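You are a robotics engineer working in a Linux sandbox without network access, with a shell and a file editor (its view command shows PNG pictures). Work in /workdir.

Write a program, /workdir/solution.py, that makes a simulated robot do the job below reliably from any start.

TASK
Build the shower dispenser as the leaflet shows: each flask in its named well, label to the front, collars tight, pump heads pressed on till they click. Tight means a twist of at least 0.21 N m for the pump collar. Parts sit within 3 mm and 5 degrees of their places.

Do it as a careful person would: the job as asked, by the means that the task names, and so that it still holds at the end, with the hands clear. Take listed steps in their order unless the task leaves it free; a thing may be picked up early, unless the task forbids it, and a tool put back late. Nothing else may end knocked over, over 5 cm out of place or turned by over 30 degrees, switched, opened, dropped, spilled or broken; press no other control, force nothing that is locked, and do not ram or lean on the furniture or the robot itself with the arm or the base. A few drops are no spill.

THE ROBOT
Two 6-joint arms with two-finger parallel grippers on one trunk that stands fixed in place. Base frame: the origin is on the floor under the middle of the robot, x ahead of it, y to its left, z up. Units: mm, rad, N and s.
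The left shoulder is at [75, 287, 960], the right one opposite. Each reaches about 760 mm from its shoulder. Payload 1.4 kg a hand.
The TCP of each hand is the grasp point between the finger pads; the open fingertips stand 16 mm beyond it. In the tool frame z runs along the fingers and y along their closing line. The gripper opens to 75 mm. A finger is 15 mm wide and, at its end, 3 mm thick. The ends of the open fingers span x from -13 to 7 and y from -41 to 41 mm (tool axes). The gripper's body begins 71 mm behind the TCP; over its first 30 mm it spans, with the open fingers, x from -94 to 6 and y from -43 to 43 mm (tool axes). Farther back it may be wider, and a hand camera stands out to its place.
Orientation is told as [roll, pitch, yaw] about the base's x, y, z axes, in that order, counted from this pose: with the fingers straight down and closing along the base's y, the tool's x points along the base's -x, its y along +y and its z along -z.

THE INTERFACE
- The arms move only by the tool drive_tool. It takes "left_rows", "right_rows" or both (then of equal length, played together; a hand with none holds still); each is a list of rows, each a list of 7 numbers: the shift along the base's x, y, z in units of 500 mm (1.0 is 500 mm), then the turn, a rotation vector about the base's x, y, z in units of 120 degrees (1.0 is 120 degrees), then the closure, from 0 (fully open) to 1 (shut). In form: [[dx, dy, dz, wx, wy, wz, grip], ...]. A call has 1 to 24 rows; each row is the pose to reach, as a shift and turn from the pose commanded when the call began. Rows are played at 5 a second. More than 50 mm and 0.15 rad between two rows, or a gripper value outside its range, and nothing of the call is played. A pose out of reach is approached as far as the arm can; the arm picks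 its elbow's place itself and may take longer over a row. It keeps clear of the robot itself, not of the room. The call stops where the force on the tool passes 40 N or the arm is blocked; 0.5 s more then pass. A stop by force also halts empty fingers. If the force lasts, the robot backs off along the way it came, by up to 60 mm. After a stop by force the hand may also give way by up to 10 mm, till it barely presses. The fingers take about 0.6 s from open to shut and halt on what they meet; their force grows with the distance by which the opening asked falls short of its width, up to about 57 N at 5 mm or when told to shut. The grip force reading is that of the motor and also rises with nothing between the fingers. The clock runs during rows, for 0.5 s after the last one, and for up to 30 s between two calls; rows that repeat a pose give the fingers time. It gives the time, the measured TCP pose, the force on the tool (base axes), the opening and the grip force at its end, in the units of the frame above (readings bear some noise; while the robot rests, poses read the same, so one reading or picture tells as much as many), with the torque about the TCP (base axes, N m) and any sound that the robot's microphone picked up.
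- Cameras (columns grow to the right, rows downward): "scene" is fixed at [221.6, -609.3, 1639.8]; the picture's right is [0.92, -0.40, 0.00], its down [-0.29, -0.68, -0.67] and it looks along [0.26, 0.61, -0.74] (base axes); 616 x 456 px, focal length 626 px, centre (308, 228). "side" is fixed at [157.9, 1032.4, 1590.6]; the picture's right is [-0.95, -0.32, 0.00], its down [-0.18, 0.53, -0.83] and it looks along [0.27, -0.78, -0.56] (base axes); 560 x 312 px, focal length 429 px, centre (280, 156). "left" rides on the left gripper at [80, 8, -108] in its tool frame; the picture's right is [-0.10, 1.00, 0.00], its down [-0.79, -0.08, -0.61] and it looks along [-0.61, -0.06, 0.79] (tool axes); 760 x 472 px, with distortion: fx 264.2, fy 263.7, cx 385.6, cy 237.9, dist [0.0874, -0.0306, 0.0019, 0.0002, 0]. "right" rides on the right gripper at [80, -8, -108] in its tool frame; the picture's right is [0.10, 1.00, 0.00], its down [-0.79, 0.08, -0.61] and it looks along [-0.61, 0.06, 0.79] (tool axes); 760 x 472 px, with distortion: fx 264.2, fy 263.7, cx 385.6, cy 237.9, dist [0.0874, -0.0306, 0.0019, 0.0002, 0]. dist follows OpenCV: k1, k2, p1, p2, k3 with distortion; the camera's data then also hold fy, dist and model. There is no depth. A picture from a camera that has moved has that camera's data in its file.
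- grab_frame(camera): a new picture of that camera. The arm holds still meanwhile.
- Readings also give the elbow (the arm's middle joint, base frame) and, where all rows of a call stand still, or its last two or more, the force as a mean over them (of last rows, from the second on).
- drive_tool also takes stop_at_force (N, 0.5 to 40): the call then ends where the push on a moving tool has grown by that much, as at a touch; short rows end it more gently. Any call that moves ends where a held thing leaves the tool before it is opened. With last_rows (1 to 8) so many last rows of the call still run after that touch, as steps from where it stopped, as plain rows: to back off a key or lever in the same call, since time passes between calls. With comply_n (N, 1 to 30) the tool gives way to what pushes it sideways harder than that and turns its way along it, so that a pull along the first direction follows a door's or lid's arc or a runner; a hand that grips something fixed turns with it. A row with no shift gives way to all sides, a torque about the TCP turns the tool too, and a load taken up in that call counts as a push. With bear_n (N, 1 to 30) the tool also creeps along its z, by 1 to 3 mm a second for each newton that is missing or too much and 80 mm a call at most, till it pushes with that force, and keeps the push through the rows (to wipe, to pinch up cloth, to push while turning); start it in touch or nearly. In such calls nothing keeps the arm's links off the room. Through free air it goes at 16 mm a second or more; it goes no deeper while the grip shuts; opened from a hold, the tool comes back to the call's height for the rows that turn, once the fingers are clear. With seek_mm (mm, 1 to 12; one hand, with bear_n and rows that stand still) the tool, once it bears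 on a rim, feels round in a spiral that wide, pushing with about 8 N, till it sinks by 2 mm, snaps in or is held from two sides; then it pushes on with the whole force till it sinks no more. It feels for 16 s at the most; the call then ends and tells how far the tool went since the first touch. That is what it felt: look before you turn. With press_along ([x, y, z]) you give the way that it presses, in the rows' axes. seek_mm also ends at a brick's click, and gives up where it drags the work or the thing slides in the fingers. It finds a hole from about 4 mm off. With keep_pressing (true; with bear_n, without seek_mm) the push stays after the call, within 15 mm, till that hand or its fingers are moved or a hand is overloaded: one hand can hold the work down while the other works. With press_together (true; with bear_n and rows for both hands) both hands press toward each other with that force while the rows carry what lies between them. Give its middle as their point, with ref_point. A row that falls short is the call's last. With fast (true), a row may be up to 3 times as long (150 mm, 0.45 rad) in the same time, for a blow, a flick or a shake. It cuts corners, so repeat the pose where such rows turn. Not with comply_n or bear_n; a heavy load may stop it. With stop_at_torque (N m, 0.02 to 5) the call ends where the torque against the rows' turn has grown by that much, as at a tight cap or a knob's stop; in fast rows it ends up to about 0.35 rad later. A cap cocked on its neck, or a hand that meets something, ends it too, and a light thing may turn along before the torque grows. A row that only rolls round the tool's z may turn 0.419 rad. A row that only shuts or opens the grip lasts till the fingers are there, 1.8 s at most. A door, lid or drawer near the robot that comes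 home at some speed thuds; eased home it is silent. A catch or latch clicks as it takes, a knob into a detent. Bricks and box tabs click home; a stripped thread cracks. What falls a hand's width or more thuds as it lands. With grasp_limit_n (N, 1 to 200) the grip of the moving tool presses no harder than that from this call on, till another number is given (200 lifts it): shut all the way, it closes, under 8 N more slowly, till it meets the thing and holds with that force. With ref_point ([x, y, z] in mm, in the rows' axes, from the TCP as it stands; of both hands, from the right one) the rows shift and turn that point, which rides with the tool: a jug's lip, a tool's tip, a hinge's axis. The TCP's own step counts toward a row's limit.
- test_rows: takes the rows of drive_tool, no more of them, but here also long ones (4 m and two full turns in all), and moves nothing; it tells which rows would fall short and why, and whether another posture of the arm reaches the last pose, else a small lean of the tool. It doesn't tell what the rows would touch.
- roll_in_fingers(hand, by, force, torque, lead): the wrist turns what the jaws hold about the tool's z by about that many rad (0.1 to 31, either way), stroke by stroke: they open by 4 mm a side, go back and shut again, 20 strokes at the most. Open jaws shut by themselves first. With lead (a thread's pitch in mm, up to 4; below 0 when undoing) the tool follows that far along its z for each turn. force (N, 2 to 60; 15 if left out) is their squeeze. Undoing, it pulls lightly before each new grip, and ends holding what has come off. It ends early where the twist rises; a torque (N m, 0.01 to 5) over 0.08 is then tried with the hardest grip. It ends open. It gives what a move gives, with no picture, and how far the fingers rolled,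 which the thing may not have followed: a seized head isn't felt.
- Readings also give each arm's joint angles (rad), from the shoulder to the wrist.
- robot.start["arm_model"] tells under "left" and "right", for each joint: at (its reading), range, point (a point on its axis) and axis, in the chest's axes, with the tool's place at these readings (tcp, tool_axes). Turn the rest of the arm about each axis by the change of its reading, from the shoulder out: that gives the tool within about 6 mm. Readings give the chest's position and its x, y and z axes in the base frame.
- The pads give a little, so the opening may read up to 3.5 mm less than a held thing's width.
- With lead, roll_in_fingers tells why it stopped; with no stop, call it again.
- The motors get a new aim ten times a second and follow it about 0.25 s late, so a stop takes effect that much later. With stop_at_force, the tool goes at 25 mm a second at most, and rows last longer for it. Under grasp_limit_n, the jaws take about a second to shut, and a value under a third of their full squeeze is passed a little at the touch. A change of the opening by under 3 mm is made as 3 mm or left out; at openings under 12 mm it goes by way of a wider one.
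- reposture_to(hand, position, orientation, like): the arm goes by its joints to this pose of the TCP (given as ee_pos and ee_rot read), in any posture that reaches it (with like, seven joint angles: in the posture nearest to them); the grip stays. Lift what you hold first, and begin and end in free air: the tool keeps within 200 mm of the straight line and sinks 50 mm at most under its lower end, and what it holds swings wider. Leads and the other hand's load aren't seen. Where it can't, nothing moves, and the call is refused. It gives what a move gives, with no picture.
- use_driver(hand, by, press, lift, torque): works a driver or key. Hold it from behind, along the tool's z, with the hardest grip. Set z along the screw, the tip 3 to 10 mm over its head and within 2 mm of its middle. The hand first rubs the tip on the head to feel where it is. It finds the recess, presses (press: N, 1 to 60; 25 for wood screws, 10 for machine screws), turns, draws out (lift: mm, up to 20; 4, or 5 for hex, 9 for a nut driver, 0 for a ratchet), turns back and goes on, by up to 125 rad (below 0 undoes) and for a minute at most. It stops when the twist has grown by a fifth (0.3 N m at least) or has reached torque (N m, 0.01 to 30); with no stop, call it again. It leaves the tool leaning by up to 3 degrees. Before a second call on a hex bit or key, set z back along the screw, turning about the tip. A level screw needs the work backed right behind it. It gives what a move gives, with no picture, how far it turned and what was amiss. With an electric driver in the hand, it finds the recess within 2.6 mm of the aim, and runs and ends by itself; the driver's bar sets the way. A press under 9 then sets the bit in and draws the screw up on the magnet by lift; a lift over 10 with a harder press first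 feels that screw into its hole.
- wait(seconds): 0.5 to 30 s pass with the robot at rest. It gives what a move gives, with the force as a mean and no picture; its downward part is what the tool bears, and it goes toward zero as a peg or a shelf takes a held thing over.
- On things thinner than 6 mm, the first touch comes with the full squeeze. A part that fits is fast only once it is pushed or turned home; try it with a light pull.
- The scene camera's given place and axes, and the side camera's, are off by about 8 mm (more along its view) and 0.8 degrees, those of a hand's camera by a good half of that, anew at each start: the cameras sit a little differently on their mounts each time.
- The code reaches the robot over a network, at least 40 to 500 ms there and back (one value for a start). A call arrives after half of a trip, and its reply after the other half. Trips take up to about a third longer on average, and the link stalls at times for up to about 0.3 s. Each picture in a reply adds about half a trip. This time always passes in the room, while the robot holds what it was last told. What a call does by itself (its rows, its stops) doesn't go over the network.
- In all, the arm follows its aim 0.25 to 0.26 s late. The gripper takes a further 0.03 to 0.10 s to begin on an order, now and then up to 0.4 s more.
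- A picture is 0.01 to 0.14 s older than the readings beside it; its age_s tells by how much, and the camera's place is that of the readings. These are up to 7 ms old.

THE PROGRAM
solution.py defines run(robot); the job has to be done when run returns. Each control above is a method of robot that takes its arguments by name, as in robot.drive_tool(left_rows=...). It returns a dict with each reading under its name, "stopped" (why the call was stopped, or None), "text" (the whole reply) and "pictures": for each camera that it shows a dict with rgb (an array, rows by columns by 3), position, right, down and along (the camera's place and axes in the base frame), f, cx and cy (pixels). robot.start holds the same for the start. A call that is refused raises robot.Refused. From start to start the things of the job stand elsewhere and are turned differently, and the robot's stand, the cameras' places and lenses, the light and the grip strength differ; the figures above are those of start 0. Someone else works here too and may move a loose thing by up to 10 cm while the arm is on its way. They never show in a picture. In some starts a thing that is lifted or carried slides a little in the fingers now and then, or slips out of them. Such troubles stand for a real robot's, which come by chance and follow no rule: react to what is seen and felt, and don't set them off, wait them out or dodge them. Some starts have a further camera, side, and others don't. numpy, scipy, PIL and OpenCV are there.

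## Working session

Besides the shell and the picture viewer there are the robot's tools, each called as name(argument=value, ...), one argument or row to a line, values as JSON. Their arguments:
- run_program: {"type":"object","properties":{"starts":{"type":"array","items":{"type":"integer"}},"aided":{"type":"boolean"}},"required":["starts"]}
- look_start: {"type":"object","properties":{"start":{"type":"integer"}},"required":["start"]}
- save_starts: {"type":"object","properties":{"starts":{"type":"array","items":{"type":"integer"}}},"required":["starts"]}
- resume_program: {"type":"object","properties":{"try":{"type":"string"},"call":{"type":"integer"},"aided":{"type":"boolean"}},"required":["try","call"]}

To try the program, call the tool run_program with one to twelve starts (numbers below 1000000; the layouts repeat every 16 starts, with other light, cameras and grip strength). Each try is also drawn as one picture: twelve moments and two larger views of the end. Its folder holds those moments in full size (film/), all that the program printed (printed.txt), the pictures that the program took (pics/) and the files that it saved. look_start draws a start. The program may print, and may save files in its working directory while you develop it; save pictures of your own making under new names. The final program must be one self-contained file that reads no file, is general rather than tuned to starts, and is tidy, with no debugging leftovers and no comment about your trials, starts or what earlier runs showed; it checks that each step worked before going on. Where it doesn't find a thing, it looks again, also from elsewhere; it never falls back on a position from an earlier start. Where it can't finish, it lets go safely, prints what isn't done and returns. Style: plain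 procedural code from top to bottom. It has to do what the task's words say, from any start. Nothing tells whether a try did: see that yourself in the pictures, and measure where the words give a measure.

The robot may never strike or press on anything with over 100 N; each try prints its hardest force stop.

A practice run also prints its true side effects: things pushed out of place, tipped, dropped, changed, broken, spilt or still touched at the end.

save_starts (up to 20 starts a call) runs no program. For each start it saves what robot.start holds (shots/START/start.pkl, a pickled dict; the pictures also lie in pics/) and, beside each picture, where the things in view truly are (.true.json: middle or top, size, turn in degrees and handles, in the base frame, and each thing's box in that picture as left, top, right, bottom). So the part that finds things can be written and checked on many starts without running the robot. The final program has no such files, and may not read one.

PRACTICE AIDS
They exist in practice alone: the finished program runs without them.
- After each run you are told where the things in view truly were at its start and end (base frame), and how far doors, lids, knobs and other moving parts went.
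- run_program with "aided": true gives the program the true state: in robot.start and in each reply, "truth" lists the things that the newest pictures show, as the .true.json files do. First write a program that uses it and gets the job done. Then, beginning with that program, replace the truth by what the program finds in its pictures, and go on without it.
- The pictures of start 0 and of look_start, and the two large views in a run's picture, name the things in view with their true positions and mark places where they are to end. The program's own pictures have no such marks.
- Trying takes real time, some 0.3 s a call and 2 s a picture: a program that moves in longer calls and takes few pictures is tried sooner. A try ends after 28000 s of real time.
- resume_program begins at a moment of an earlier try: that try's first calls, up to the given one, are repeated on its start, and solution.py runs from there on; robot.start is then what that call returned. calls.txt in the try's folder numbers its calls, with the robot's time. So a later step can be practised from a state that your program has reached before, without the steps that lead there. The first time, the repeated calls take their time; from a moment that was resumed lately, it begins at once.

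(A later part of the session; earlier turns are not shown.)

```bash
cd /workdir/dev; cat src/30_see.py
```

```text
# ---------------------------------------------------------------- fitting shapes to pictures
# A view is a picture with its camera's pose and the arms' solids at that moment. A mark is a
# point on an edge of a shape: rows of (point, next point along the edge, next point across it
# toward the brighter side, 1 if that side is known).

def project(view, points):
    X = (points - view["pose"][:3, 3]) @ view["pose"][:3, :3]
    depth = np.maximum(X[..., 2], 1.0)
    x, y = X[..., 0] / depth, X[..., 1] / depth
    k1, k2, p1, p2, k3 = view.get("dist", np.zeros(5))
    r = np.minimum(x * x + y * y, 3.0)
    gain = 1 + r * (k1 + r * (k2 + r * k3))
    u = view["f"] * (x * gain + 2 * p1 * x * y + p2 * (r + 2 * x * x)) + view["cx"] - 0.5
    v = view.get("fy", view["f"]) * (y * gain + p1 * (r + 2 * y * y) + 2 * p2 * x * y) + view["cy"] - 0.5
    return np.stack([u, v], -1)


def sample(view, pixels):
    """Colours at a two-dimensional array of pixel places."""
    pixels = pixels.astype(np.float32)
    return cv2.remap(view["image"], pixels[..., 0], pixels[..., 1], cv2.INTER_LINEAR,
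                     borderMode=cv2.BORDER_REPLICATE)


def crossed(points, eye, solids, behind=False):
    """Which lines of sight meet a solid in front of their point (with behind: or beyond it)."""
    hit = np.zeros(len(points), bool)
    for planes in solids:
        here, there = points @ planes[:, :3].T + planes[:, 3], planes[:, :3] @ eye + planes[:, 3]
        if not behind and ((here > 0).all(0) & (there > 0)).any():
            continue
        slope = np.where(abs(there - here) < 1e-9, 1e-9, there - here)
        enter = np.where(slope < 0, -here / slope, -9.0 if behind else 0.0).max(1, initial=-9.0 if behind else 0.0)
        hit |= enter < np.where(slope > 0, -here / slope, 1.0).min(1, initial=1.0)
    return hit


def in_sight(view, points, ignore=()):
    """Which points lie in the picture and are hidden by no hand and no part."""
    eye, pixels = view["pose"][:3, 3], project(view, points)
    inside = ((pixels > 3) & (pixels < np.array(view["image"].shape[1::-1]) - 4)).all(1)
    inside &= (points - eye) @ view["pose"][:3, 2] > 25
    solids = list(view["arms"])
    for part in parts_but(ignore):
        solids += placed(SHAPES[part["kind"]]["pieces"], pose_of(part))
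    inside[inside] = ~crossed(points[inside] + 1.5 * unit(eye - points[inside]), eye, solids)
    return inside


def marks_along(edges, middle, eye, spacing, inside):
    way = edges[:, 1] - edges[:, 0]
    ray = unit(edges.mean(1) - eye)
    lengths = norm(way - ray * (way * ray).sum(1, keepdims=True), axis=1)
    ends = np.cumsum(lengths)
    steps = np.arange(spacing / 2, lengths.sum(), spacing)
    k = np.searchsorted(ends, steps)
    points = edges[k, 1] - way[k] * ((ends[k] - steps) / lengths[k])[:, None]
    across = 0.5 * unit(middle - points) * (inside or -1)
    return np.column_stack([points, points + 0.5 * unit(way[k]), points + across, np.full(len(k), abs(inside))])


def moved_marks(T, marks):
    return np.column_stack([apply(T, marks[:, :9].reshape(-1, 3)).reshape(-1, 9), marks[:, 9]])


def shape_marks(kind, T, view):
    """Marks, in the shape's own frame, on the outline and the lines that it shows at pose T."""
    shape, eye = SHAPES[kind], apply(inv(T), view["pose"][:3, 3])
    found = []
    for one in shape["pieces"]:
        lit = one["faces"] @ np.r_[eye, 1] > 0
        middle = one["points"].mean(0)
        marks = marks_along(one["edges"][lit[:, 0] != lit[:, 1]], middle, eye, shape["spacing"], shape["inside"])
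        outward = unit(np.cross(marks[:, 3:6] - marks[:, :3], marks[:, :3] - eye))
        outward *= np.sign(((marks[:, :3] - middle) * outward).sum(1, keepdims=True))
        others = [other["planes"] for other in shape["pieces"] if other is not one]
        found.append(marks[~crossed(marks[:, :3] + 0.7 * outward, eye, others, behind=True)])
    for line in shape["lines"]:
        if unit(eye - line["middle"]) @ line["facing"] > 0.2:
            found.append(marks_along(line["edges"], line["middle"], eye, shape["spacing"], line["inside"]))
    return np.vstack(found)


def seen_marks(kind, T, view, ignore=()):
    marks = shape_marks(kind, T, view)
    return marks[in_sight(view, apply(T, marks[:, :3]), ignore)]


def marks_in_picture(view, T, marks):
    """Pixel places of marks and the edges' normals there."""
    pixels = project(view, apply(T, marks[:, :9].reshape(-1, 3, 3)))
    normals = unit(pixels[:, 1] - pixels[:, 0])[:, ::-1] * [-1, 1]
    flip = ((pixels[:, 2] - pixels[:, 0]) * normals).sum(1) < 0
    return pixels[:, 0], np.where(flip[:, None], -normals, normals)


def edge_maps(view, spread):
    """How much edge lies within spread pixels, for 16 signed and 8 unsigned directions."""
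    if spread not in view["maps"]:
        image = cv2.GaussianBlur(view["image"], (0, 0), 0.8)
        gx, gy = cv2.Sobel(image, -1, 1, 0) / 8, cv2.Sobel(image, -1, 0, 1) / 8
        channel = (gx * gx + gy * gy).argmax(2)[..., None]
        gx, gy = (np.take_along_axis(g, channel, 2)[..., 0] for g in (gx, gy))
        size = np.hypot(gx, gy) + 1e-6
        strength = size ** 2 / (size ** 2 + (2 + 0.03 * image.max(2)) ** 2)
        maps = []
        for angle in np.arange(16, dtype=np.float32) * np.pi / 8:
            one = strength * cv2.pow(np.maximum(gx * np.cos(angle) + gy * np.sin(angle), 0) / size, 12)
            maps.append(cv2.dilate(one, np.ones((spread + 1, spread + 1)))[::spread // 2, ::spread // 2])
        maps += [np.maximum(maps[k], maps[k + 8]) for k in range(8)]
        maps = [cv2.GaussianBlur(one, (0, 0), 1.0) - 0.6 * cv2.blur(one, (13, 13)) for one in maps]
        view["maps"][spread] = np.pad(np.array(maps, np.float16), ((0, 0), (1, 1), (1, 1)))
    return view["maps"][spread]


def edge_score(view, pixels, normals, signed, spread):
    """Sum of the edge under each set of marks; pixels has one row of places for each set."""
    maps = edge_maps(view, spread)
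    way = np.round(np.arctan2(normals[:, 1], normals[:, 0]) * 8 / np.pi).astype(int) % 16
    cells = (pixels / (spread // 2) + 1.5).astype(int)
    return maps[np.where(signed > 0, way, 16 + way % 8), np.clip(cells[..., 1], 0, maps.shape[1] - 1),
                np.clip(cells[..., 0], 0, maps.shape[2] - 1)].sum(-1, dtype=np.float32)


def edges_across(view, pixels, normals, signed):
    """Places and strengths of the picture's edges on a short line across each mark."""
    steps = np.arange(-7, 7.1, 0.5)
    line = pixels[:, None] + steps[:, None] * normals[:, None]
    along = normals[:, None, ::-1] * [-1, 1]
    colours = sum(sample(view, line + k * along) for k in (-1.5, -0.5, 0.5, 1.5)) / 4
    slope = 2 * ndimage.gaussian_filter1d(colours, 1.2, axis=1, order=1)
    size = np.sqrt((slope ** 2).mean(2)) * ((signed[:, None] == 0) | (slope @ [2, 1, 0] > 0))
    strength = size ** 2 / (size ** 2 + (1.5 + 0.015 * colours.max(2).mean(1, keepdims=True)) ** 2)
    strength *= np.sqrt(size / (ndimage.maximum_filter1d(size, 11, axis=1) + 1e-6))
    before, here, after = size[:, 2:-4], size[:, 3:-3], size[:, 4:-2]
    places = steps[3:-3] + 0.25 * np.clip((before - after) / np.minimum(before - 2 * here + after, -1e-6), -1, 1)
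    return places, strength[:, 3:-3] * ((here >= before) & (here > after))


def pixel_rates(view, T, marks):
    """How the marks move in the picture as the shape shifts and turns in its own frame."""
    pixels = [project(view, apply(T @ from_six(0.01 * x), marks[:, :3])) for x in np.eye(7, 6, -1)]
    return np.stack(pixels[1:], -1) * 100 - pixels[0][..., None] * 100


def guesses(sights, T, doubt):
    """Searches the range of doubt for deviations from pose T at which the marks lie on edges."""
    values, vectors = np.linalg.eigh(doubt)
    root = vectors * np.sqrt(np.maximum(values, 0))
    samples = []
    for view, marks in sights:
        marks = marks[::len(marks) // 200 + 1]
        samples.append((view, *marks_in_picture(view, T, marks), marks[:, 9], pixel_rates(view, T, marks) @ root))
    across = np.vstack([np.einsum("ni,nik->nk", normals, rates) for _, _, normals, _, rates in samples])
    values, ways = np.linalg.eigh(across.T @ across / len(across))
    reach = np.sqrt(np.maximum(values, 1e-9))

    def score(trials, spread):
        total = sum(edge_score(view, pixels + np.tensordot(trials, rates, (-1, -1)), normals, signed, spread)
                    for view, pixels, normals, signed, rates in samples)
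        return total / len(across) - 0.002 * (trials ** 2).sum(-1)

    best = 1.2 * S["random"].normal(size=(3000 if reach.max() > 5 else 600, 6))
    for spread in [size for size in (8, 4) if size < 1.5 * reach.max()] + [2]:
        best = best[np.argsort(-score(best, spread))[:5 * spread]]
        for shrink in (1.0, 1.4, 1.8, 2.2):
            sizes = np.minimum(0.5, 0.5 * spread / reach / shrink)
            trials = best[:, None] + (S["random"].normal(size=(len(best), 25, 6)) * sizes) @ ways.T
            trials[:, 0] = best
            best = trials[np.arange(len(best)), score(trials, spread).argmax(1)]
    return best[np.argsort(-score(best, 2))[:3]] @ root.T


def snap_to_edges(sights, T, x, doubt, slacks):
    """Refines the deviation x from pose T. Gives it, its certainty, and how well each mark fits."""
    prior = inv(doubt)
    for slack in slacks:
        pose, rates, places, strengths = T @ from_six(x), [], [], []
        for view, marks in sights:
            pixels, normals = marks_in_picture(view, pose, marks)
            rates.append(np.einsum("ni,nik->nk", normals, pixel_rates(view, pose, marks)))
            found = edges_across(view, pixels, normals, marks[:, 9])
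            places.append(found[0])
            strengths.append(found[1])
        rates, places, strengths = np.vstack(rates), np.vstack(places), np.vstack(strengths)
        step, rows = np.zeros(6), np.arange(len(rates))
        for _ in range(4):
            weights = strengths / (1 + ((places - (rates @ step)[:, None]) / slack) ** 2) ** 2
            nearest = weights.argmax(1)
            weights = weights[rows, nearest]
            certainty = (rates.T * weights) @ rates + prior
            step = np.linalg.solve(certainty, (rates.T * weights) @ places[rows, nearest] - prior @ x)
        x = to_six(from_six(x) @ from_six(step))
    return x, certainty, weights


def fit(marks_at, T, views, doubt):
    """Fits a shape that is expected at pose T to the views; marks_at(pose, view) gives its marks.

    Gives the deviation in the shape's frame, the doubt left and the share of marks that lie on edges.
    """
    def sights_at(pose):
        return [(view, marks) for view in views for marks in [marks_at(pose, view)] if len(marks) >= 12]

    sights = sights_at(T)
    if not sights:
        return np.zeros(6), doubt, 0.0
    results = [snap_to_edges(sights, T, x, doubt, (2.0, 1.3, 0.9)) for x in [np.zeros(6), *guesses(sights, T, doubt)]]
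    x = max(results, key=lambda result: result[2].sum() - 0.3 * result[0] @ inv(doubt) @ result[0])[0]
    x, certainty, weights = snap_to_edges(sights_at(T @ from_six(x)) or sights, T, x, doubt, (1.3, 0.9, 0.7))
    return x, inv(certainty), weights.sum() / (len(weights) + 10)


def fit_part(kind, T, views, spread, ignore=()):
    """The pose near T at which a part fits the views best, and how well it fits.

    spread gives the likely deviations in the part's frame: six numbers, or rows of such.
    """
    spread = np.diag(spread) if np.ndim(spread) == 1 else spread
    x, _, match = fit(lambda pose, view: seen_marks(kind, pose, view, ignore), T, views, spread.T @ spread)
    note("fit", kind, T, x, match, views, ignore, spread)  #DEV
    return T @ from_six(x), match


def calibrate(view, pose_for, marks_at, least):
    """Corrects the calibration from a fixed shape in the view; pose_for(errors) is the camera's pose."""
    for widen in (0.0, 0.0, 1.0, 0.0):
        pose = view["pose"] = pose_for(S["errors"])
        rates = np.array([to_six(pose @ inv(pose_for(S["errors"] + 1e-3 * step))) * 1e3
                          for step in np.eye(len(S["errors"]))]).T
        prior = S["doubt"] + widen * S["first doubt"]
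        doubt = rates @ prior @ rates.T
        x, left, match = fit(marks_at, np.eye(4), [view], doubt)
        note("cal", view, widen, to_six(inv(pose) @ inv(from_six(x)) @ pose), match)  #DEV
        if match < least:
            continue
        gain = prior @ rates.T @ inv(doubt)
        S["errors"], S["doubt"] = S["errors"] + gain @ x, prior
        if norm(x[3:]) < 1.0:
            S["doubt"] = prior - gain @ (doubt - left) @ gain.T
            view["pose"] = pose_for(S["errors"])
            return True
    view["pose"] = pose_for(S["errors"])
    return False


def new_view(camera, picture):
    return {**picture, "camera": camera, "image": picture["rgb"].astype(np.float32), "maps": {}, "arms": []}


def find_fingers(view):
    """Finds from the open fingers' outline how a hand's camera sits on its mount."""
    hand, marks = view["camera"], []
    for (a, b, outside), side in itertools.product(FINGER_OUTLINE, (1, -1)):
        points = (np.linspace(a, b, 16) + [0, opening(hand) / 2, 0]) * [1, side, 1]
        marks.append(np.column_stack([points, points + 0.5 * unit(points[-1] - points[0]),
                                      points + [0, 0.5 * side * outside, 0], np.ones(16)]))
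    calibrate(view, lambda errors: mount_pose(hand, errors), lambda *_: np.vstack(marks), 0.5)


def locate(view):
    """Finds the camera's pose from the board, the holder and the rack."""
    camera = view["camera"]
    if camera in HANDS:
        # What the arm's model leaves unexplained fades as the arm moves away from its last picture.
        distance, angle = apart(read_pose(camera), S["looked from"][camera])
        S["looked from"][camera] = read_pose(camera)
        keep, rest = np.exp(-0.03 - distance / 200 - angle / 50), S["slots"]["rest", camera]
        S["errors"][rest] *= keep
        S["doubt"][rest] *= keep
        S["doubt"][:, rest] *= keep
        S["doubt"][rest, rest] += (1 - keep ** 2) * np.diag(REST_SPREAD ** 2)

    def kit_marks(pose, _):
        view["arms"] = arm_solids("left") + arm_solids("right")
        return np.vstack([moved_marks(part["pose"], seen_marks(part["kind"], part["pose"], view))
                          for part in (S["holder"], S["rack"])])

    view["located"] = calibrate(view, lambda errors: camera_pose(camera, errors), kit_marks, 0.45)
    view["arms"] = arm_solids("left") + arm_solids("right")
    return view


def look(camera):
    return locate(new_view(camera, S["robot"].grab_frame(camera=camera)["pictures"][camera]))


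def scan(kind, views, poses, reach, step, spread, ignore=()):
    """Slides the shape around each of the poses. Gives (score, pose) of each one's best place, best first."""
    line = np.arange(-reach, reach + 0.1, step)
    shifts = np.array([(x, y, 0) for x in line for y in line])
    results = []
    for T in poses:
        total, count = np.zeros(len(shifts)), 40
        for view in views:
            marks = seen_marks(kind, T, view, ignore)
            if len(marks):
                normals = marks_in_picture(view, T, marks)[1]
                pixels = project(view, apply(T, marks[:, :3]) + shifts[:, None])
                total += edge_score(view, pixels, normals, marks[:, 9], spread)
                count += len(marks)
        results.append((total.max() / count, at(*shifts[total.argmax()]) @ T))
    return sorted(results, key=lambda result: -result[0])


def find_board(view):
    """Searches a view for the board, anywhere on the table in front of the robot. Tells whether it is there."""
    board, before = S["slots"]["board"], (S["errors"].copy(), S["doubt"].copy())
    view["pose"] = camera_pose(view["camera"], S["errors"])
    poses = [at(0, y, 0, yaw) for y in (-170, 170) for yaw in np.arange(-30, 31, 2)]
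    T = board_pose(S["errors"]) @ scan("holder", [view], poses, 170, 10, 8, S["parts"])[0][1]
    S["errors"][board] = [*T[:3, 3], yaw_of(T)]
    if not locate(view)["located"]:
        S["errors"], S["doubt"] = before
    return view["located"]
```

```bash
cd /workdir/dev; cat src/40_move.py src/70_screw.py
```

```text
# ---------------------------------------------------------------- moving the hands
# To keep clear of things, a hand, its arm and what it holds are covered with balls: rows of
# (centre, radius).

class Trouble(Exception):
    """A step that did not work out and may be tried again."""


def balls_along(a, b, radius, count):
    return np.column_stack([np.linspace(a, b, count), np.full(count, radius)])


def moved_balls(T, balls):
    return np.column_stack([apply(T, balls[:, :3]), balls[:, 3]])


def finger_balls():
    balls = []
    for z in np.arange(16, -66, -7):
        far, thick = (np.interp(-z, -FINGER_SECTIONS[:, 0], FINGER_SECTIONS[:, k]) for k in (1, 2))
        balls += [balls_along((far, y, z), (FINGER_NEAR_X, y, z), 0, int(3 - far / 9)) for y in (0, thick)]
    return np.vstack(balls)


def thinned(points, spacing):
    return points[np.unique((points / spacing).round(), axis=0, return_index=True)[1]]


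def edge_points(kind):
    edges = np.vstack([one["edges"] for one in SHAPES[kind]["pieces"]])
    return thinned(np.linspace(edges[:, 0], edges[:, 1], 40).reshape(-1, 3), 0.5)


def skin_balls(kind):
    points = np.vstack([thinned(EDGE_POINTS[kind], 6), [one["points"].mean(0) for one in SHAPES[kind]["pieces"]]])
    return np.column_stack([points, np.zeros(len(points))])


FINGER_BALLS = finger_balls()
EDGE_POINTS = {kind: edge_points(kind) for kind in SHAPES}
SKIN_BALLS = {kind: skin_balls(kind) for kind in SHAPES}
PALM_BALLS = np.vstack([balls_along((x, -36, -76), (x, 36, -76), 15, 5) for x in (-6, -25, -44, -63, -82)]
                       + [balls_along((-44, 0, -115), (-44, 0, -215), 40, 4)])


def hand_balls(hand, width):
    """The balls of a hand at that opening, in the tool frame."""
    camera = apply(S["mounts"][hand], (0, 0, -14))
    finger = FINGER_BALLS + [0, width / 2, 0, 0]
    return np.vstack([finger, finger * [1, -1, 1, 1], PALM_BALLS, [[*camera, 19]],
                      balls_along(camera, (-20, 0, -122), 8, 7)])


def arm_at(hand, T):
    """Coarse balls of the whole arm with its tool at T, and the room left to the arm's limits."""
    points, _, room = posture(hand, pose_to_read(hand, T, 1))
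    points = apply(inv(board_pose(S["errors"])), points)
    links = [balls_along(points[k], points[k + 1], 48, 6) for k in (1, 2, 3)]
    tool = np.array([(-5, -25, -5, 25), (-5, 25, -5, 25), (-40, -20, -65, 56), (-40, 20, -65, 56),
                     (-44, 0, -150, 50), (85, 0, -118, 25), (35, 0, -118, 20)], float)
    return np.vstack(links + [moved_balls(T, tool)]), room


def between_balls(a, b):
    return (norm(a[:, None, :3] - b[:, :3], axis=2) - a[:, 3:] - b[:, 3]).min()


def boxed(pieces, T):
    corners = [apply(T, one["points"]) for one in pieces]
    return [(planes, points.min(0), points.max(0)) for planes, points in zip(placed(pieces, T), corners)]


def obstacles(ignore=()):
    """The solids of the parts that stand about, each with its bounding box."""
    return [solid for part in parts_but([*ignore, *S["held"].values()])
            for solid in boxed(SHAPES[part["kind"]]["pieces"], part["pose"])]


def gap(balls, solids, least=25.0):
    """The distance between balls and solids, if it is less than least."""
    lows, highs = balls[:, :3] - balls[:, 3:], balls[:, :3] + balls[:, 3:]
    lowest, highest = lows.min(0), highs.max(0)
    for planes, low, high in solids:
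        if (highest > low - least).all() and (lowest < high + least).all():
            near = balls[((highs > low - least) & (lows < high + least)).all(1)]
            least = ((near[:, :3] @ planes[:, :3].T + planes[:, 3]).max(1) - near[:, 3]).min(initial=least)
    return least


GROUND = boxed(GROUND_PIECES, np.eye(4))
WAY_HEIGHTS = (100, 130, 160, 185, 205, 230, 250, 285)
ROOM_TO_SLIDE = {"flask": 14.0, "stem": 4.0}


def clearance(balls, T, solids):
    balls = moved_balls(T, balls)
    return gap(balls, solids) if gap(balls, GROUND) > 1 else -1.0


def plan_way(hand, goal):
    """Poses on a way to the goal that is in reach and clear of the parts and the other arm, or None."""
    start, balls, solids = tool_pose(hand), hand_balls(hand, opening(hand)), obstacles()
    other, part = arm_at(OTHER[hand], tool_pose(OTHER[hand]))[0], S["held"][hand]
    if part:
        # A tall part may slide down in the fingers on its way.
        slid = inv(start) @ raised(pose_of(part), -ROOM_TO_SLIDE.get(part["kind"], 0))
        balls = np.vstack([balls] + [moved_balls(T, SKIN_BALLS[part["kind"]]) for T in (part["pose"], slid)])

    def margins(T):
        arm, room = arm_at(hand, T)
        return np.array([gap(moved_balls(T, balls), solids + GROUND), between_balls(arm, other) - S["berth"], room])

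    at_start, at_goal = margins(start), margins(goal)
    if (at_goal < [0, 15, 0]).any():
        return None

    def free(T):
        near_ends = np.minimum(at_start + 0.1 * apart(T, start)[0], at_goal + 0.1 * apart(T, goal)[0]) - 4
        return (margins(T) > np.minimum([16, 25, 3], near_ends)).all()

    def detours(T, back):
        shift = back * unit((foot_of(hand) - T[:3, 3]) * [1, 1, 0])
        return [at(*shift[:2], height - T[2, 3]) @ T for height in (T[2, 3], *WAY_HEIGHTS) if height >= T[2, 3]]

    def leg(A, B):
        # A wide turn has to pass through the middle of the wrist's range.
        roll, ends = askew(hand, B) - askew(hand, A), [A, B]
        if abs(roll) > 120:
            ends.insert(1, hand_pose((A[:3, 3] + B[:3, 3]) / 2, yaw_of(A) + roll / 2, 180 - tilt_of(A)))
        poses = [T for pair in zip(ends, ends[1:]) for T in between(*pair, 15, 5)]
        return ends[1:] if all(free(T) for T in poses[1::3] + poses[::3] + poses[2::3]) else None

    if leg(start, goal):
        return leg(start, goal)
    firsts, lasts = [], []
    for back in (0, 30, 70, 130):
        known = len(firsts), len(lasts)
        firsts += [T for T in detours(start, back) if leg(start, T)]
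        lasts += [T for T in detours(goal, back) if leg(T, goal)]
        vias = [(A, B) for i, A in enumerate(firsts) for j, B in enumerate(lasts) if i >= known[0] or j >= known[1]]
        for A, B in sorted(vias, key=lambda via: apart(start, via[0])[0] + apart(*via)[0] + apart(via[1], goal)[0]):
            if leg(A, B):
                return [A, A, *leg(A, B), B, goal]
    return None


def has_lost(hand):
    part = S["held"][hand]
    return bool(part) and S["closure"][hand] == 1 and opening(hand) < 3


def command(hand, aims, **options):
    """Sends the motors through aims in the base frame."""
    for first in range(0, len(aims), 24):
        start, batch = S["aim"][hand], aims[first:first + 24]
        rows = [np.r_[(aim[:3, 3] - start[:3, 3]) / 500, turn_vector(aim[:3, :3] @ start[:3, :3].T) / 120,
                      S["closure"][hand]].tolist() for aim in batch]
        try:
            S["reading"] = S["robot"].drive_tool(**{hand + "_rows": rows}, **options)
        except S["robot"].Refused as refusal:
            raise Trouble(f"a move was refused ({refusal})") from refusal
        S["aim"][hand] = batch[-1]
        S["heard"] += S["reading"]["text"]
        if "meet the other arm" in S["reading"]["text"]:
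            S["berth"] += 30
        if S["reading"]["stopped"] or "out of reach" in S["reading"]["text"]:
            S["aim"][hand] = read_pose(hand)
            raise Trouble(f"the {hand} hand stopped short ({S['reading']['stopped'] or 'out of reach'})")
        if any(has_lost(side) for side in HANDS):
            raise Trouble("a part slipped out of the fingers")


def hang_free(hand):
    """In free air the tool rests at the motors' aim, whatever a stop has done to that aim."""
    if apart(S["aim"][hand], read_pose(hand))[0] > 5:
        S["aim"][hand] = read_pose(hand)


def drive(hand, poses, step=35.0):
    """Moves the tool through poses; the motors' aim keeps the lead that it has over the tool."""
    lead, aims = inv(read_pose(hand)) @ S["aim"][hand], [S["aim"][hand]]
    for T in poses:
        aims += between(aims[-1], pose_to_read(hand, T) @ lead, step)
    command(hand, aims[1:])


def bear(hand, poses, force=(0, 0, 0), step=8.0, **options):
    """Moves the tool through poses while it pushes on what it touches with a force."""
    aims = [S["aim"][hand]]
    for T in poses:
        aims += between(aims[-1], aim_for_force(hand, pose_to_read(hand, T), force), step)
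    command(hand, aims[1:], **options)


def settle(hand, goal, within=1.0):
    """Moves straight to the goal and corrects until the tool is that near to it (mm and degrees)."""
    start = tool_pose(hand)
    for _ in range(5):
        if max(apart(tool_pose(hand), goal)) < within:
            return
        drive(hand, [goal], 12)
        if apart(S["aim"][hand], read_pose(hand))[0] > 15:
            bear(hand, [start], step=12)
            raise Trouble(f"something is in the way of the {hand} hand")
    if max(apart(tool_pose(hand), goal)) > within + 3:
        raise Trouble(f"the {hand} hand does not get to its place")


def travel(hand, goal, may_park=True):
    """Takes the tool through free air to the goal; the other arm makes way if it has to."""
    if max(apart(tool_pose(hand), goal)) < 5:
        return
    poses = plan_way(hand, goal)
    if poses is None and may_park:
        park(OTHER[hand])
        poses = plan_way(hand, goal)
    if poses is None:
        raise Trouble(f"no free way for the {hand} hand")
    drive(hand, poses)
    hang_free(hand)


def park(hand):
    travel(hand, inv(board_pose(S["errors"])) @ hand_pose((320, 340 * HANDS[hand], 990), -20 * HANDS[hand], 30), False)


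def set_jaws(hand, width, force=200):
    S["closure"][hand] = float(np.clip(1 - width / 75, 0, 1))
    command(hand, [S["aim"][hand]], grasp_limit_n=force)


def felt(hand):
    """Force and torque on the tool, in the board's axes."""
    R = board_pose(S["errors"])[:3, :3]
    return np.r_[S["reading"][hand + "_wrist_force"] @ R, S["reading"][hand + "_ft_torque"] @ R]


def watch(hand, point, bearing, elevation, distance, other_poses=()):
    """Aims a hand's camera at a point from about that side, clear of the other hand's coming poses."""
    balls, solids, other = hand_balls(hand, 75), obstacles(), OTHER[hand]
    other_arm = np.vstack([arm_at(other, T)[0] for T in [tool_pose(other), *other_poses]])
    options = itertools.product(range(-90, 91, 15), (-10, 0, 12, 24), (0, 40, 80, 140), (-36, -18, 0, 18, 36))
    for swing, rise, farther, aside in sorted(options, key=lambda option: norm(np.divide(option, (20, 15, 45, 30)))):
        way = turn([0, 0, bearing + swing]) @ turn([0, elevation + rise, 0])[:, 0]
        eye = point - (distance + farther) * way
        T = hand_pose(eye, bearing + swing + aside, 70 - elevation - rise) @ at(*-S["mounts"][hand][:3, 3])
        arm, room = arm_at(hand, T)
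        if room < 12 or between_balls(arm, other_arm) < 40 + S["berth"]:
            continue
        if gap(moved_balls(T, balls), solids + GROUND) < 24:
            continue
        if crossed(np.array([point - 45 * way]), eye, [solid[0] for solid in solids])[0]:
            continue
        log("watch", hand, point, bearing + swing, elevation + rise, distance + farther, aside)  #DEV
        travel(hand, T)
        if opening(hand) < 70:
            set_jaws(hand, 75)
        return
    park(hand)


# ---------------------------------------------------------------- screwing down and pressing on

TIGHT = 0.3  # N m, with a margin over what is asked
HEAD_HOME = 146.0
MOST_LEAD = 105.0  # the motors take an aim farther from the tool for a blocked arm


def choose_stroke(collar):
    """The hand, its lean and the widest range of headings through which it can turn the collar."""
    solids, here, choices = obstacles([collar]), at(*collar["pose"][:3, 3]), []
    for hand, lean in itertools.product(HANDS, range(15, 61, 5)):
        balls, first = hand_balls(hand, SHAPES["collar"]["width"] + 10), None
        for heading in range(130, -131, -5):
            T = here @ grip_pose("collar", heading, lean)
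            if arm_at(hand, T)[1] < 13 or clearance(balls, raised(T, THREAD_END - here[2, 3]), solids) < 4.5:
                first = None
                continue
            first = heading if first is None else min(first, heading + 120)
            if first - heading >= 40:
                cost = 1080 / (first - heading) + lean / 2.5 + abs(askew(hand, T) + (first - heading) / 2) / 50
                choices.append((cost, hand, lean, first, heading))
    if not choices:
        raise Trouble("no hand can get at the collar")
    log("stroke", min(choices))  #DEV
    return min(choices)[1:]


def screw_down(name):
    """Turns a collar down stroke by stroke, following the thread, till it withstands a firm twist."""
    collar, width = built(name, "collar"), SHAPES["collar"]["width"]
    hand, lean, first, last = choose_stroke(collar)

    def tool_at(heading, sink=0.0):
        return at(WELL_X, WELL_Y[name], collar["pose"][2, 3] - sink) @ grip_pose("collar", heading, lean)

    def arc(start, end):
        return np.linspace(start, end, int(abs(end - start) / 6.7) + 2)[1:]

    def swing_to(end):
        bear(hand, [tool_at(heading) for heading in arc(yaw_of(tool_pose(hand)), end)], step=30)

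    def withstands():
        start = yaw_of(tool_pose(hand))
        for heading in np.arange(start - 5, max(start - 26, last - 6), -5):
            bear(hand, [tool_at(heading)] * 3)
            log("TWIST", felt(hand))  #DEV
            if felt(hand)[5] > TIGHT:
                bear(hand, [tool_pose(hand)])
                return True
        return False

    ahead = np.clip(-askew(hand, tool_at(0)), last, first)
    outside = at(*turn([0, 0, ahead]) @ [-45, 0, 25]) @ tool_at(ahead)
    park(OTHER[hand])
    travel(hand, outside)
    set_jaws(hand, width + 10)
    look(hand)
    settle(hand, tool_at(ahead), 2.5)
    look(hand)
    for _ in range(1800 // (first - last)):
        swing_to(first)
        collar["pose"] = at(WELL_X, WELL_Y[name], collar["pose"][2, 3])
        refit(collar, [look(hand)], [0.5, 0.5, 2, 0.1, 0.1, 0.1])
        log("STROKE", collar["pose"][2, 3], [t for word in ("collar", "flask") for t in true_parts(word) if abs(t[0][1] - WELL_Y[name]) < 40])  #DEV
        settle(hand, tool_at(first), 2)
        set_jaws(hand, 0, 32)
        try:
            bear(hand, [tool_at(heading, (first - heading) / 360 * THREAD_PITCH) for heading in arc(first, last)],
                 -1.5 * UP, 30, stop_at_torque=TIGHT)
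        except Trouble:
            if "torque" in (S["reading"]["stopped"] or "") and collar["pose"][2, 3] < THREAD_END + 4.5:
                collar["fast"] = withstands()
        collar["pose"] = raised(collar["pose"], (yaw_of(tool_pose(hand)) - first) / 360 * THREAD_PITCH)
        set_jaws(hand, width + 10)
        hang_free(hand)
        if collar.get("fast"):
            break
    swing_to(ahead)
    bear(hand, [outside], step=12)
    if not collar.get("fast"):
        raise Trouble(f"the {name} collar does not get tight")


def press_down(hand, goal):
    """Presses the gripped head straight down, harder and harder. Tells whether it clicked."""
    extra, S["heard"] = np.zeros(3), ""
    here = pose_to_read(hand, goal)
    for force in (8, 14, 18, 21, 24, 27, 30, 33):
        if "snap" in S["heard"] or apart(aim_for_force(hand, here, extra - force * UP), here)[0] > MOST_LEAD:
            break
        bear(hand, [goal] * 4, extra - force * UP)
        log("PRESS", force, extra, [t for t in true_parts("head") if abs(t[0][1] - goal[1, 3]) < 40])  #DEV
        extra += np.clip(0.6 * (felt(hand)[:3] - force * UP), -3, 3)
    bear(hand, [goal], -2 * UP, 12)
    return "snap" in S["heard"]


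def press_home(name):
    """Presses on a head that has not clicked yet, with the hand that can press the hardest there."""
    head = built(name, "head")
    solids, choices = obstacles([head]), []
    for hand, heading, lean in itertools.product(HANDS, range(-45, 46, 15), range(15, 61, 5)):
        T = head["pose"] @ grip_pose("head", heading, lean)
        if ease(hand, "head", T, SHAPES["head"]["width"] + TO_TAKE[:1], solids, 10) > -np.inf:
            here = pose_to_read(hand, T)
            choices.append((apart(aim_for_force(hand, here, -20 * UP), here)[0], hand, heading, lean))
    if not choices:
        raise Trouble(f"no hand can get at the {name} head")
    _, hand, heading, lean = min(choices)
    seat, grip = seat_of(name, "head"), grip_pose("head", heading, lean)
    stand_by(hand, "head", seat, head["pose"] @ grip)
    take_hold(hand, head, head["pose"] @ grip)
    clicked = press_down(hand, at(*head["pose"][:2, 3], HEAD_HOME, yaw_of(seat)) @ grip)
    set_jaws(hand, SHAPES["head"]["width"] + 12)
    draw_back(hand, "head")
    head["fast"] = sits_at(hand, head, seat) and (clicked or head["pose"][2, 3] < HEAD_HOME + 1.2)
    if not head["fast"]:
        raise Trouble(f"the {name} head does not click home")
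```

```bash
cd /workdir/dev; cat src/10_shapes.py src/20_arm.py
```

```text
"""Builds the shower dispenser in the leaflet's order: flasks, pump stems, collars, pump heads.

The parts and the kit board are found by fitting their outlines to the edges in the pictures.
Each picture of the board also corrects a model of the arms' and cameras' errors, so that poses
can be given in the board's frame: origin in the middle of its top, x to the back, y to the left.
The wells lie beyond the reach of an upright hand, so the hands work leaning forward.
Lengths are in mm, angles in degrees unless noted, and poses are 4 x 4 matrices.
"""
import itertools

import cv2
import numpy as np
from scipy import ndimage
from scipy.spatial import ConvexHull
from scipy.spatial.transform import Rotation

inv = np.linalg.inv
norm = np.linalg.norm
UP = np.array([0.0, 0.0, 1.0])
HANDS = {"left": 1, "right": -1}
OTHER = {"left": "right", "right": "left"}

# What the program knows at the moment: the robot, its last readings, the calibration, the parts.
S = {}


# ---------------------------------------------------------------- poses

def unit(v):
    return v / np.maximum(norm(v, axis=-1, keepdims=True), 1e-9)


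def wrap(angle):
    return (angle + 180) % 360 - 180


def turn(vector):
    """Rotation matrix of a rotation vector."""
    return cv2.Rodrigues(np.radians(np.array(vector, float)))[0]


def turn_vector(R):
    return np.degrees(Rotation.from_matrix(R).as_rotvec())


def frame(R, position):
    T = np.eye(4)
    T[:3, :3], T[:3, 3] = R, position
    return T


def at(x, y, z=0.0, yaw=0.0):
    return frame(turn([0, 0, yaw]), [x, y, z])


def from_six(x):
    """Pose from a shift and a rotation vector."""
    return frame(turn(x[3:]), x[:3])


def to_six(T):
    return np.r_[T[:3, 3], turn_vector(T[:3, :3])]


def about(point, vector):
    """The motion that turns by a rotation vector about a point."""
    R = turn(vector)
    return frame(R, point - R @ point)


def apply(T, points):
    return np.asarray(points, float) @ T[:3, :3].T + T[:3, 3]


def raised(T, height):
    return at(0, 0, height) @ T


def yaw_of(T):
    return np.degrees(np.arctan2(-T[0, 1], T[1, 1]))


def tilt_of(T):
    return np.degrees(np.arccos(np.clip(T[2, 2], -1, 1)))


def apart(A, B):
    """Distance and angle between two poses."""
    return norm(A[:3, 3] - B[:3, 3]), norm(turn_vector(A[:3, :3] @ B[:3, :3].T))


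def between(A, B, step=35.0, angle=7.0):
    """Evenly spaced poses on the straight way from A to B, without A."""
    shift, rotation = B[:3, 3] - A[:3, 3], turn_vector(B[:3, :3] @ A[:3, :3].T)
    count = int(max(norm(shift) / step, norm(rotation) / angle)) + 1
    return [frame(turn(rotation * k / count) @ A[:3, :3], A[:3, 3] + shift * k / count)
            for k in range(1, count + 1)]


def hand_pose(position, heading, lean):
    """Tool pose with level jaws whose fingers lean from straight down toward the heading."""
    return frame(turn([0, 0, heading]) @ turn([0, 180 - lean, 0]), position)


# ---------------------------------------------------------------- shapes
# A shape is a list of convex pieces and a list of lines drawn on them. A part's origin is the
# middle of its foot, and its front (label, spout) faces its -x.

def piece(points):
    """A convex solid: its planes, its edges and the two faces at each edge."""
    points = np.array(points, float)
    hull = ConvexHull(points)
    pairs = [(i, j, np.delete(hull.simplices[i], k))
             for i, row in enumerate(hull.neighbors) for k, j in enumerate(row) if i < j]
    return {"planes": np.unique(hull.equations.round(4), axis=0),
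            "edges": np.array([points[ends] for _, _, ends in pairs]),
            "faces": np.array([hull.equations[[i, j]] for i, j, _ in pairs]),
            "points": points}


def block(centre, half):
    return piece(np.array(centre) + np.array(list(itertools.product((-1, 1), repeat=3))) * half)


def ring(radius, z, square=0.0):
    """A level circle; with square, a square with rounded corners."""
    angles = np.radians(np.arange(7.5, 360, 15))
    way = np.stack([np.cos(angles), np.sin(angles), 0 * angles], 1)
    return way * radius * 1.004 + np.sign(way) * square + z * UP


def lathe(*sections):
    return piece(np.vstack([ring(*section) for section in sections]))


def tube(a, b, radius):
    """A rod between two points (x, z) of the plane y = 0."""
    way = np.subtract(b, a)
    T = frame(turn([0, np.degrees(np.arctan2(*way)), 0]), [a[0], 0, a[1]])
    return piece(apply(T, np.vstack([ring(radius, -0.6), ring(radius, norm(way) + 0.6)])))


def rectangle(centre, u, v):
    return np.array(centre) + np.array([[-1, -1], [1, -1], [1, 1], [-1, 1]]) @ np.array([u, v], float)


def drawn(corners, facing, inside):
    """A closed line on a face; inside is 1 where that is the brighter side, -1 darker, 0 unknown."""
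    return {"edges": np.stack([corners, np.roll(corners, -1, 0)], 1), "middle": corners.mean(0),
            "facing": np.array(facing, float), "inside": inside}


BOARD_HEIGHT = 752.0
BOARD_HALF = np.array([110.0, 360.0])
TABLE_MIDDLE, TABLE_Z = 550.0, -12.0
WELL_X, WELL_FLOOR, HOLDER_TOP = -40.0, 8.0, 40.0
WELL_Y = {"shampoo": 80.0, "conditioner": 0.0, "shower gel": -80.0}
RACK_PLACE, RACK_HOLES, RACK_FLOOR = (-9.5, -190.0), (-68.3, 0.0, 68.3), 2.0
FLASK_TOP, STEM_FLANGE, STEM_TOP = 118.0, 95.0, 128.0
THREAD_START, THREAD_END, THREAD_PITCH = 119.0, 110.0, 3.0
SPOUT = [(-10, 22.6), (-27.5, 22.6), (-32.1, 21.5), (-33.7, 16.7)]
PEG = np.vstack([ring(3.2, 0), ring(3.2, 10.3)])
FRONT = (-1, 0, 0)

SHAPES = {
    "holder": {
        "pieces": [block((-42, 0, 20), (38, 122, 20))],
        "lines": [drawn(rectangle((0, 0, 0), (106.7, 0, 0), (0, 356.7, 0)), UP, -1)] + [
            line for y in WELL_Y.values() for line in (
                drawn(rectangle((-80.65, y, 22.1), (0, 33.3, 0), (0, 0, 8.4)), FRONT, 1),
                drawn(rectangle((-73.35, y, 40.6), (4.8, 0, 0), (0, 25.2, 0)), UP, 1),
                drawn(rectangle((WELL_X, y, HOLDER_TOP), (25.5, 0, 0), (0, 25.5, 0)), UP, -1))],
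        "inside": 0, "spacing": 6.0},
    "rack": {
        "pieces": [block((0, 0, 20), (86, 15, 20))] + [piece(PEG + [x + 15, -130.5, 0]) for x in RACK_HOLES],
        "lines": [], "inside": 0, "spacing": 6.0},
    "trunk": {"pieces": [block((55, 0, 775), (157, 420, 100))]},
    "flask": {
        "pieces": [lathe((4.5, 0, 18.5), (6, 3, 18.5), (6, 93.8, 18.5), (5.4, 99.2, 17), (12, 101.3)),
                   lathe((12.5, 100), (12.5, FLASK_TOP))],
        "lines": [drawn(ring(8.2, FLASK_TOP), UP, -1)],
        "inside": 0, "spacing": 3.5, "width": 49.0, "height": FLASK_TOP},
    "stem": {
        "pieces": [lathe((3, 0), (3, 66)), lathe((3, 65), (7.75, 73.5), (7.75, STEM_FLANGE)),
                   lathe((12.25, STEM_FLANGE), (12.25, 98.4)), lathe((6.4, 98.4), (6.4, 114)),
                   lathe((3.95, 114), (3.95, STEM_TOP))],
        "lines": [], "inside": 0, "spacing": 2.5, "width": 12.6, "height": STEM_TOP},
    "collar": {
        "pieces": [lathe((17, 0), (17, 22))],
        "lines": [drawn(ring(6.75, 22), UP, -1), drawn(ring(16.9, 22), UP, 0),
                  drawn(ring(13.5, 0), -UP, -1), drawn(ring(16.9, 0), -UP, 0)],
        "inside": 0, "spacing": 2.0, "width": 34.0, "height": 22.0},
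    "head": {
        "pieces": [lathe((8.8, 0), (8.8, 17)), lathe((13.7, 17), (13.7, 27.25), (12, 29))]
        + [tube(a, b, 3.2) for a, b in zip(SPOUT, SPOUT[1:])],
        "lines": [], "inside": -1, "spacing": 2.0, "width": 28.0, "height": 29.0},
}

# One finger in the tool frame, y counted from its pad: sections as (z, far x, thickness), and the
# lines of its outline in the hand's own camera as (from, to, side on which the background lies).
FINGER_NEAR_X = 7.4
FINGER_SECTIONS = np.array([(16, -2, 2.4), (-13, -28, 7.3), (-42, -59, 19), (-54, -95, 24), (-71, -95, 24)])
FINGER_OUTLINE = [((7.4, 2.8, 11.8), (7.35, 6.75, -10.0), 1), ((7.47, 8.7, -17.2), (7.73, 18.15, -40.4), 1),
                  ((-8.0, 0.02, 8.7), (-16.4, 0.13, -0.15), -1), ((-19.8, 0.32, -3.9), (-47.4, 2.2, -34.5), -1)]
FINGER_PIECES = {side: [piece([(x, side * y, z) for z, far, thick in FINGER_SECTIONS[k:k + 2]
                               for x in (far - 1, FINGER_NEAR_X + 1) for y in (-0.3, thick + 1)])
                        for k in range(4)] for side in (1, -1)}
PALM_PIECES = [block((-44, 0, -81), (51, 46, 21)), block((-44, 0, -175), (36, 36, 75))]
LINK_PIECE = block((0, 0, 130), (42, 42, 175))
CAMERA_PIECE = block((0, 0, -16), (14, 14, 14))
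GROUND_PIECES = [block((0, 0, -20), (*BOARD_HALF, 20)), block((200, 0, TABLE_Z - 50), (480, 900, 50))]


# ---------------------------------------------------------------- the arms and their errors

UPPER_ARM, FOREARM, WRIST_LINK = 264.0, 252.2, 74.0
WRIST_IN_TOOL = np.array([-44.0, 0.0, -166.3])
LINK_MASSES = np.array([1.5, 1.0, 0.45, 0.4, 0.75])
FLASK_MASS = 0.1
JOINT_GIVE = np.array([0.22, 0.145, 0.41, 4.3, 4.1, 4.8])  # degrees per N m


def posture(hand, tool):
    """Joint points and axes for a tool pose in the base frame, and the room left to the arm's limits."""
    foot = S["feet"][hand]
    wrist, fingers = apply(tool, WRIST_IN_TOOL), tool[:3, 2]
    out = unit((wrist - foot) * [1, 1, 0])
    across = np.array([-out[1], out[0], 0.0])
    pitch = np.arctan2(fingers @ out, -fingers[2])
    shoulder = foot + 20 * out
    knuckle = wrist - WRIST_LINK * (out * np.sin(pitch) - UP * np.cos(pitch))
    span = norm(knuckle - shoulder)
    bend = np.arccos(np.clip((span ** 2 - UPPER_ARM ** 2 - FOREARM ** 2) / (2 * UPPER_ARM * FOREARM), -1, 1))
    lift = (np.arctan2((knuckle - shoulder) @ out, knuckle[2] - shoulder[2])
            - np.arctan2(FOREARM * np.sin(bend), UPPER_ARM + FOREARM * np.cos(bend)))
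    elbow = shoulder + UPPER_ARM * (out * np.sin(lift) + UP * np.cos(lift))
    swing_axis = out * np.cos(pitch) + UP * np.sin(pitch)
    wrist_pitch = np.pi - pitch - lift - bend - 0.24
    roll = np.arctan2(swing_axis @ tool[:3, 1], -swing_axis @ tool[:3, 0])
    angles = min(1.535 - abs(wrist_pitch), 2.059 - abs(roll), 1.3 - abs(np.arcsin(fingers @ across)), 2.7 - bend)
    points = np.array([foot, shoulder, elbow, knuckle, wrist, wrist + 35 * fingers])
    axes = np.array([UP, across, across, across, swing_axis, fingers])
    return points, axes, min(UPPER_ARM + FOREARM - span, 200 * angles)


def read_pose(hand):
    """The tool's pose as the motors tell it, in the base frame."""
    R = Rotation.from_euler("xyz", S["reading"][hand + "_ee_rot"]).as_matrix()
    return frame(R @ np.diag([-1.0, 1.0, -1.0]), S["reading"][hand + "_ee_pos"])


def given_pose(picture):
    axes = np.array([picture["right"], picture["down"], picture["along"]]).T
    return frame(Rotation.from_matrix(axes).as_matrix(), picture["position"])


REST_SPREAD = np.array([0.8, 0.8, 0.8, 0.2, 0.2, 0.2])


def start_calibration():
    """Sets up the unknowns: the board's pose, the cameras' mounts, the joints' offsets and sag."""
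    start = S["robot"].start
    S["feet"] = {hand: np.array([*start["arm_model"][hand]["point"][0][:2], start["chest position"][2]])
                 for hand in HANDS}
    unknowns = {"board": ([TABLE_MIDDLE, 0, BOARD_HEIGHT, 0], [20, 20, 2, 2])}
    S["mounts"] = {}
    for camera, picture in start["pictures"].items():
        if camera in HANDS:
            S["mounts"][camera] = inv(read_pose(camera)) @ given_pose(picture)
            unknowns["mount", camera] = ([0] * 6, [4.5] * 3 + [0.4] * 3)
            unknowns["offset", camera] = ([0] * 6, [1.2, 1.2, 2, 2, 2, 2])
            unknowns["sag", camera] = ([0, 0.07, 0.3, 0.8, 0.8, 0], [0, 0.04, 0.12, 0.3, 0.4, 0])
            unknowns["rest", camera] = ([0] * 6, REST_SPREAD)
        else:
            S["mounts"][camera] = given_pose(picture)
            unknowns["mount", camera] = ([0] * 6, [8, 8, 14] + [0.8] * 3)
    ends = np.cumsum([len(mean) for mean, _ in unknowns.values()])
    S["slots"] = {key: slice(end - len(unknowns[key][0]), end) for key, end in zip(unknowns, ends)}
    S["errors"] = np.concatenate([mean for mean, _ in unknowns.values()]).astype(float)
    S["doubt"] = np.diag(np.concatenate([spread for _, spread in unknowns.values()]) ** 2)
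    S["first doubt"] = np.zeros_like(S["doubt"])
    for key, slot in S["slots"].items():
        if key[0] == "rest":
            S["first doubt"][slot, slot] = 25 * S["doubt"][slot, slot]
    S["looked from"] = {hand: read_pose(hand) for hand in HANDS}


def board_pose(errors):
    return at(*errors[S["slots"]["board"]])


def true_pose(hand, tool, errors):
    """Where the tool is on the board when the motors read this pose."""
    points, axes, _ = posture(hand, tool)
    held = S["held"][hand]
    masses = np.r_[LINK_MASSES, FLASK_MASS if held and held["kind"] == "flask" else 0]
    centres = np.vstack([(points[1:-1] + points[2:]) / 2, points[-1] + 35 * axes[-1], tool[:3, 3]])
    offset, sag = errors[S["slots"]["offset", hand]], errors[S["slots"]["sag", hand]]
    T = tool @ from_six(errors[S["slots"]["rest", hand]])
    for j in range(5, -1, -1):
        lever = masses[max(j - 1, 0):] @ (centres[max(j - 1, 0):] - points[j])
        torque = 9.81e-3 * (lever[0] * axes[j, 1] - lever[1] * axes[j, 0])
        T = about(points[j], axes[j] * (offset[j] + sag[j] * torque)) @ T
    return inv(board_pose(errors)) @ T


def tool_pose(hand):
    return true_pose(hand, read_pose(hand), S["errors"])


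def pose_to_read(hand, T, rounds=3):
    """The reading at which the tool is at pose T on the board."""
    tool = board_pose(S["errors"]) @ T
    for _ in range(rounds):
        tool = tool @ inv(true_pose(hand, tool, S["errors"])) @ T
    return tool


def foot_of(hand):
    return apply(inv(board_pose(S["errors"])), S["feet"][hand])


def bearing_to(hand, point):
    """The heading in which an arm reaches out to a point."""
    out = point - foot_of(hand)
    return np.degrees(np.arctan2(out[1], out[0]))


def askew(hand, T):
    return wrap(yaw_of(T) - bearing_to(hand, T[:3, 3]))


def aim_for_force(hand, tool, force):
    """The aim at which the soft arm, held at this reading, exerts a force given in the board's axes."""
    points, axes, _ = posture(hand, tool)
    torques = (np.cross(tool[:3, 3] - points, board_pose(S["errors"])[:3, :3] @ force) * axes).sum(1) / 1000
    for j in range(5, -1, -1):
        tool = about(points[j], axes[j] * torques[j] * JOINT_GIVE[j]) @ tool
    return tool


def mount_pose(camera, errors):
    return S["mounts"][camera] @ from_six(errors[S["slots"]["mount", camera]])


def camera_pose(camera, errors):
    carrier = true_pose(camera, read_pose(camera), errors) if camera in HANDS else inv(board_pose(errors))
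    return carrier @ mount_pose(camera, errors)


def opening(hand):
    return S["reading"][hand + "_width"]


def pose_of(part):
    """A part's pose on the board; that of a held part is kept in the tool's frame."""
    for hand in HANDS:
        if S["held"][hand] is part:
            return tool_pose(hand) @ part["pose"]
    return part["pose"]


def set_pose(part, T):
    for hand in HANDS:
        if S["held"][hand] is part:
            T = inv(tool_pose(hand)) @ T
    part["pose"] = T


def parts_but(ignore):
    return [part for part in S["parts"] if not any(part is other for other in ignore)]


def placed(pieces, T):
    """The planes of convex pieces that stand at pose T."""
    back = inv(T)
    return [one["planes"] @ back for one in pieces]


def arm_solids(hand):
    """The solids of an arm and its hand, which may hide things from a camera."""
    T, (points, axes, _) = tool_pose(hand), posture(hand, read_pose(hand))
    solids = placed(PALM_PIECES, T) + placed([CAMERA_PIECE], T @ mount_pose(hand, S["errors"]))
    for side, pieces in FINGER_PIECES.items():
        solids += placed(pieces, T @ at(0, side * opening(hand) / 2))
    for j in 1, 2:
        along = unit(points[j + 1] - points[j])
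        link = frame(np.column_stack([np.cross(axes[j], along), axes[j], along]), points[j])
        solids += placed([LINK_PIECE], inv(board_pose(S["errors"])) @ link)
    return solids
```

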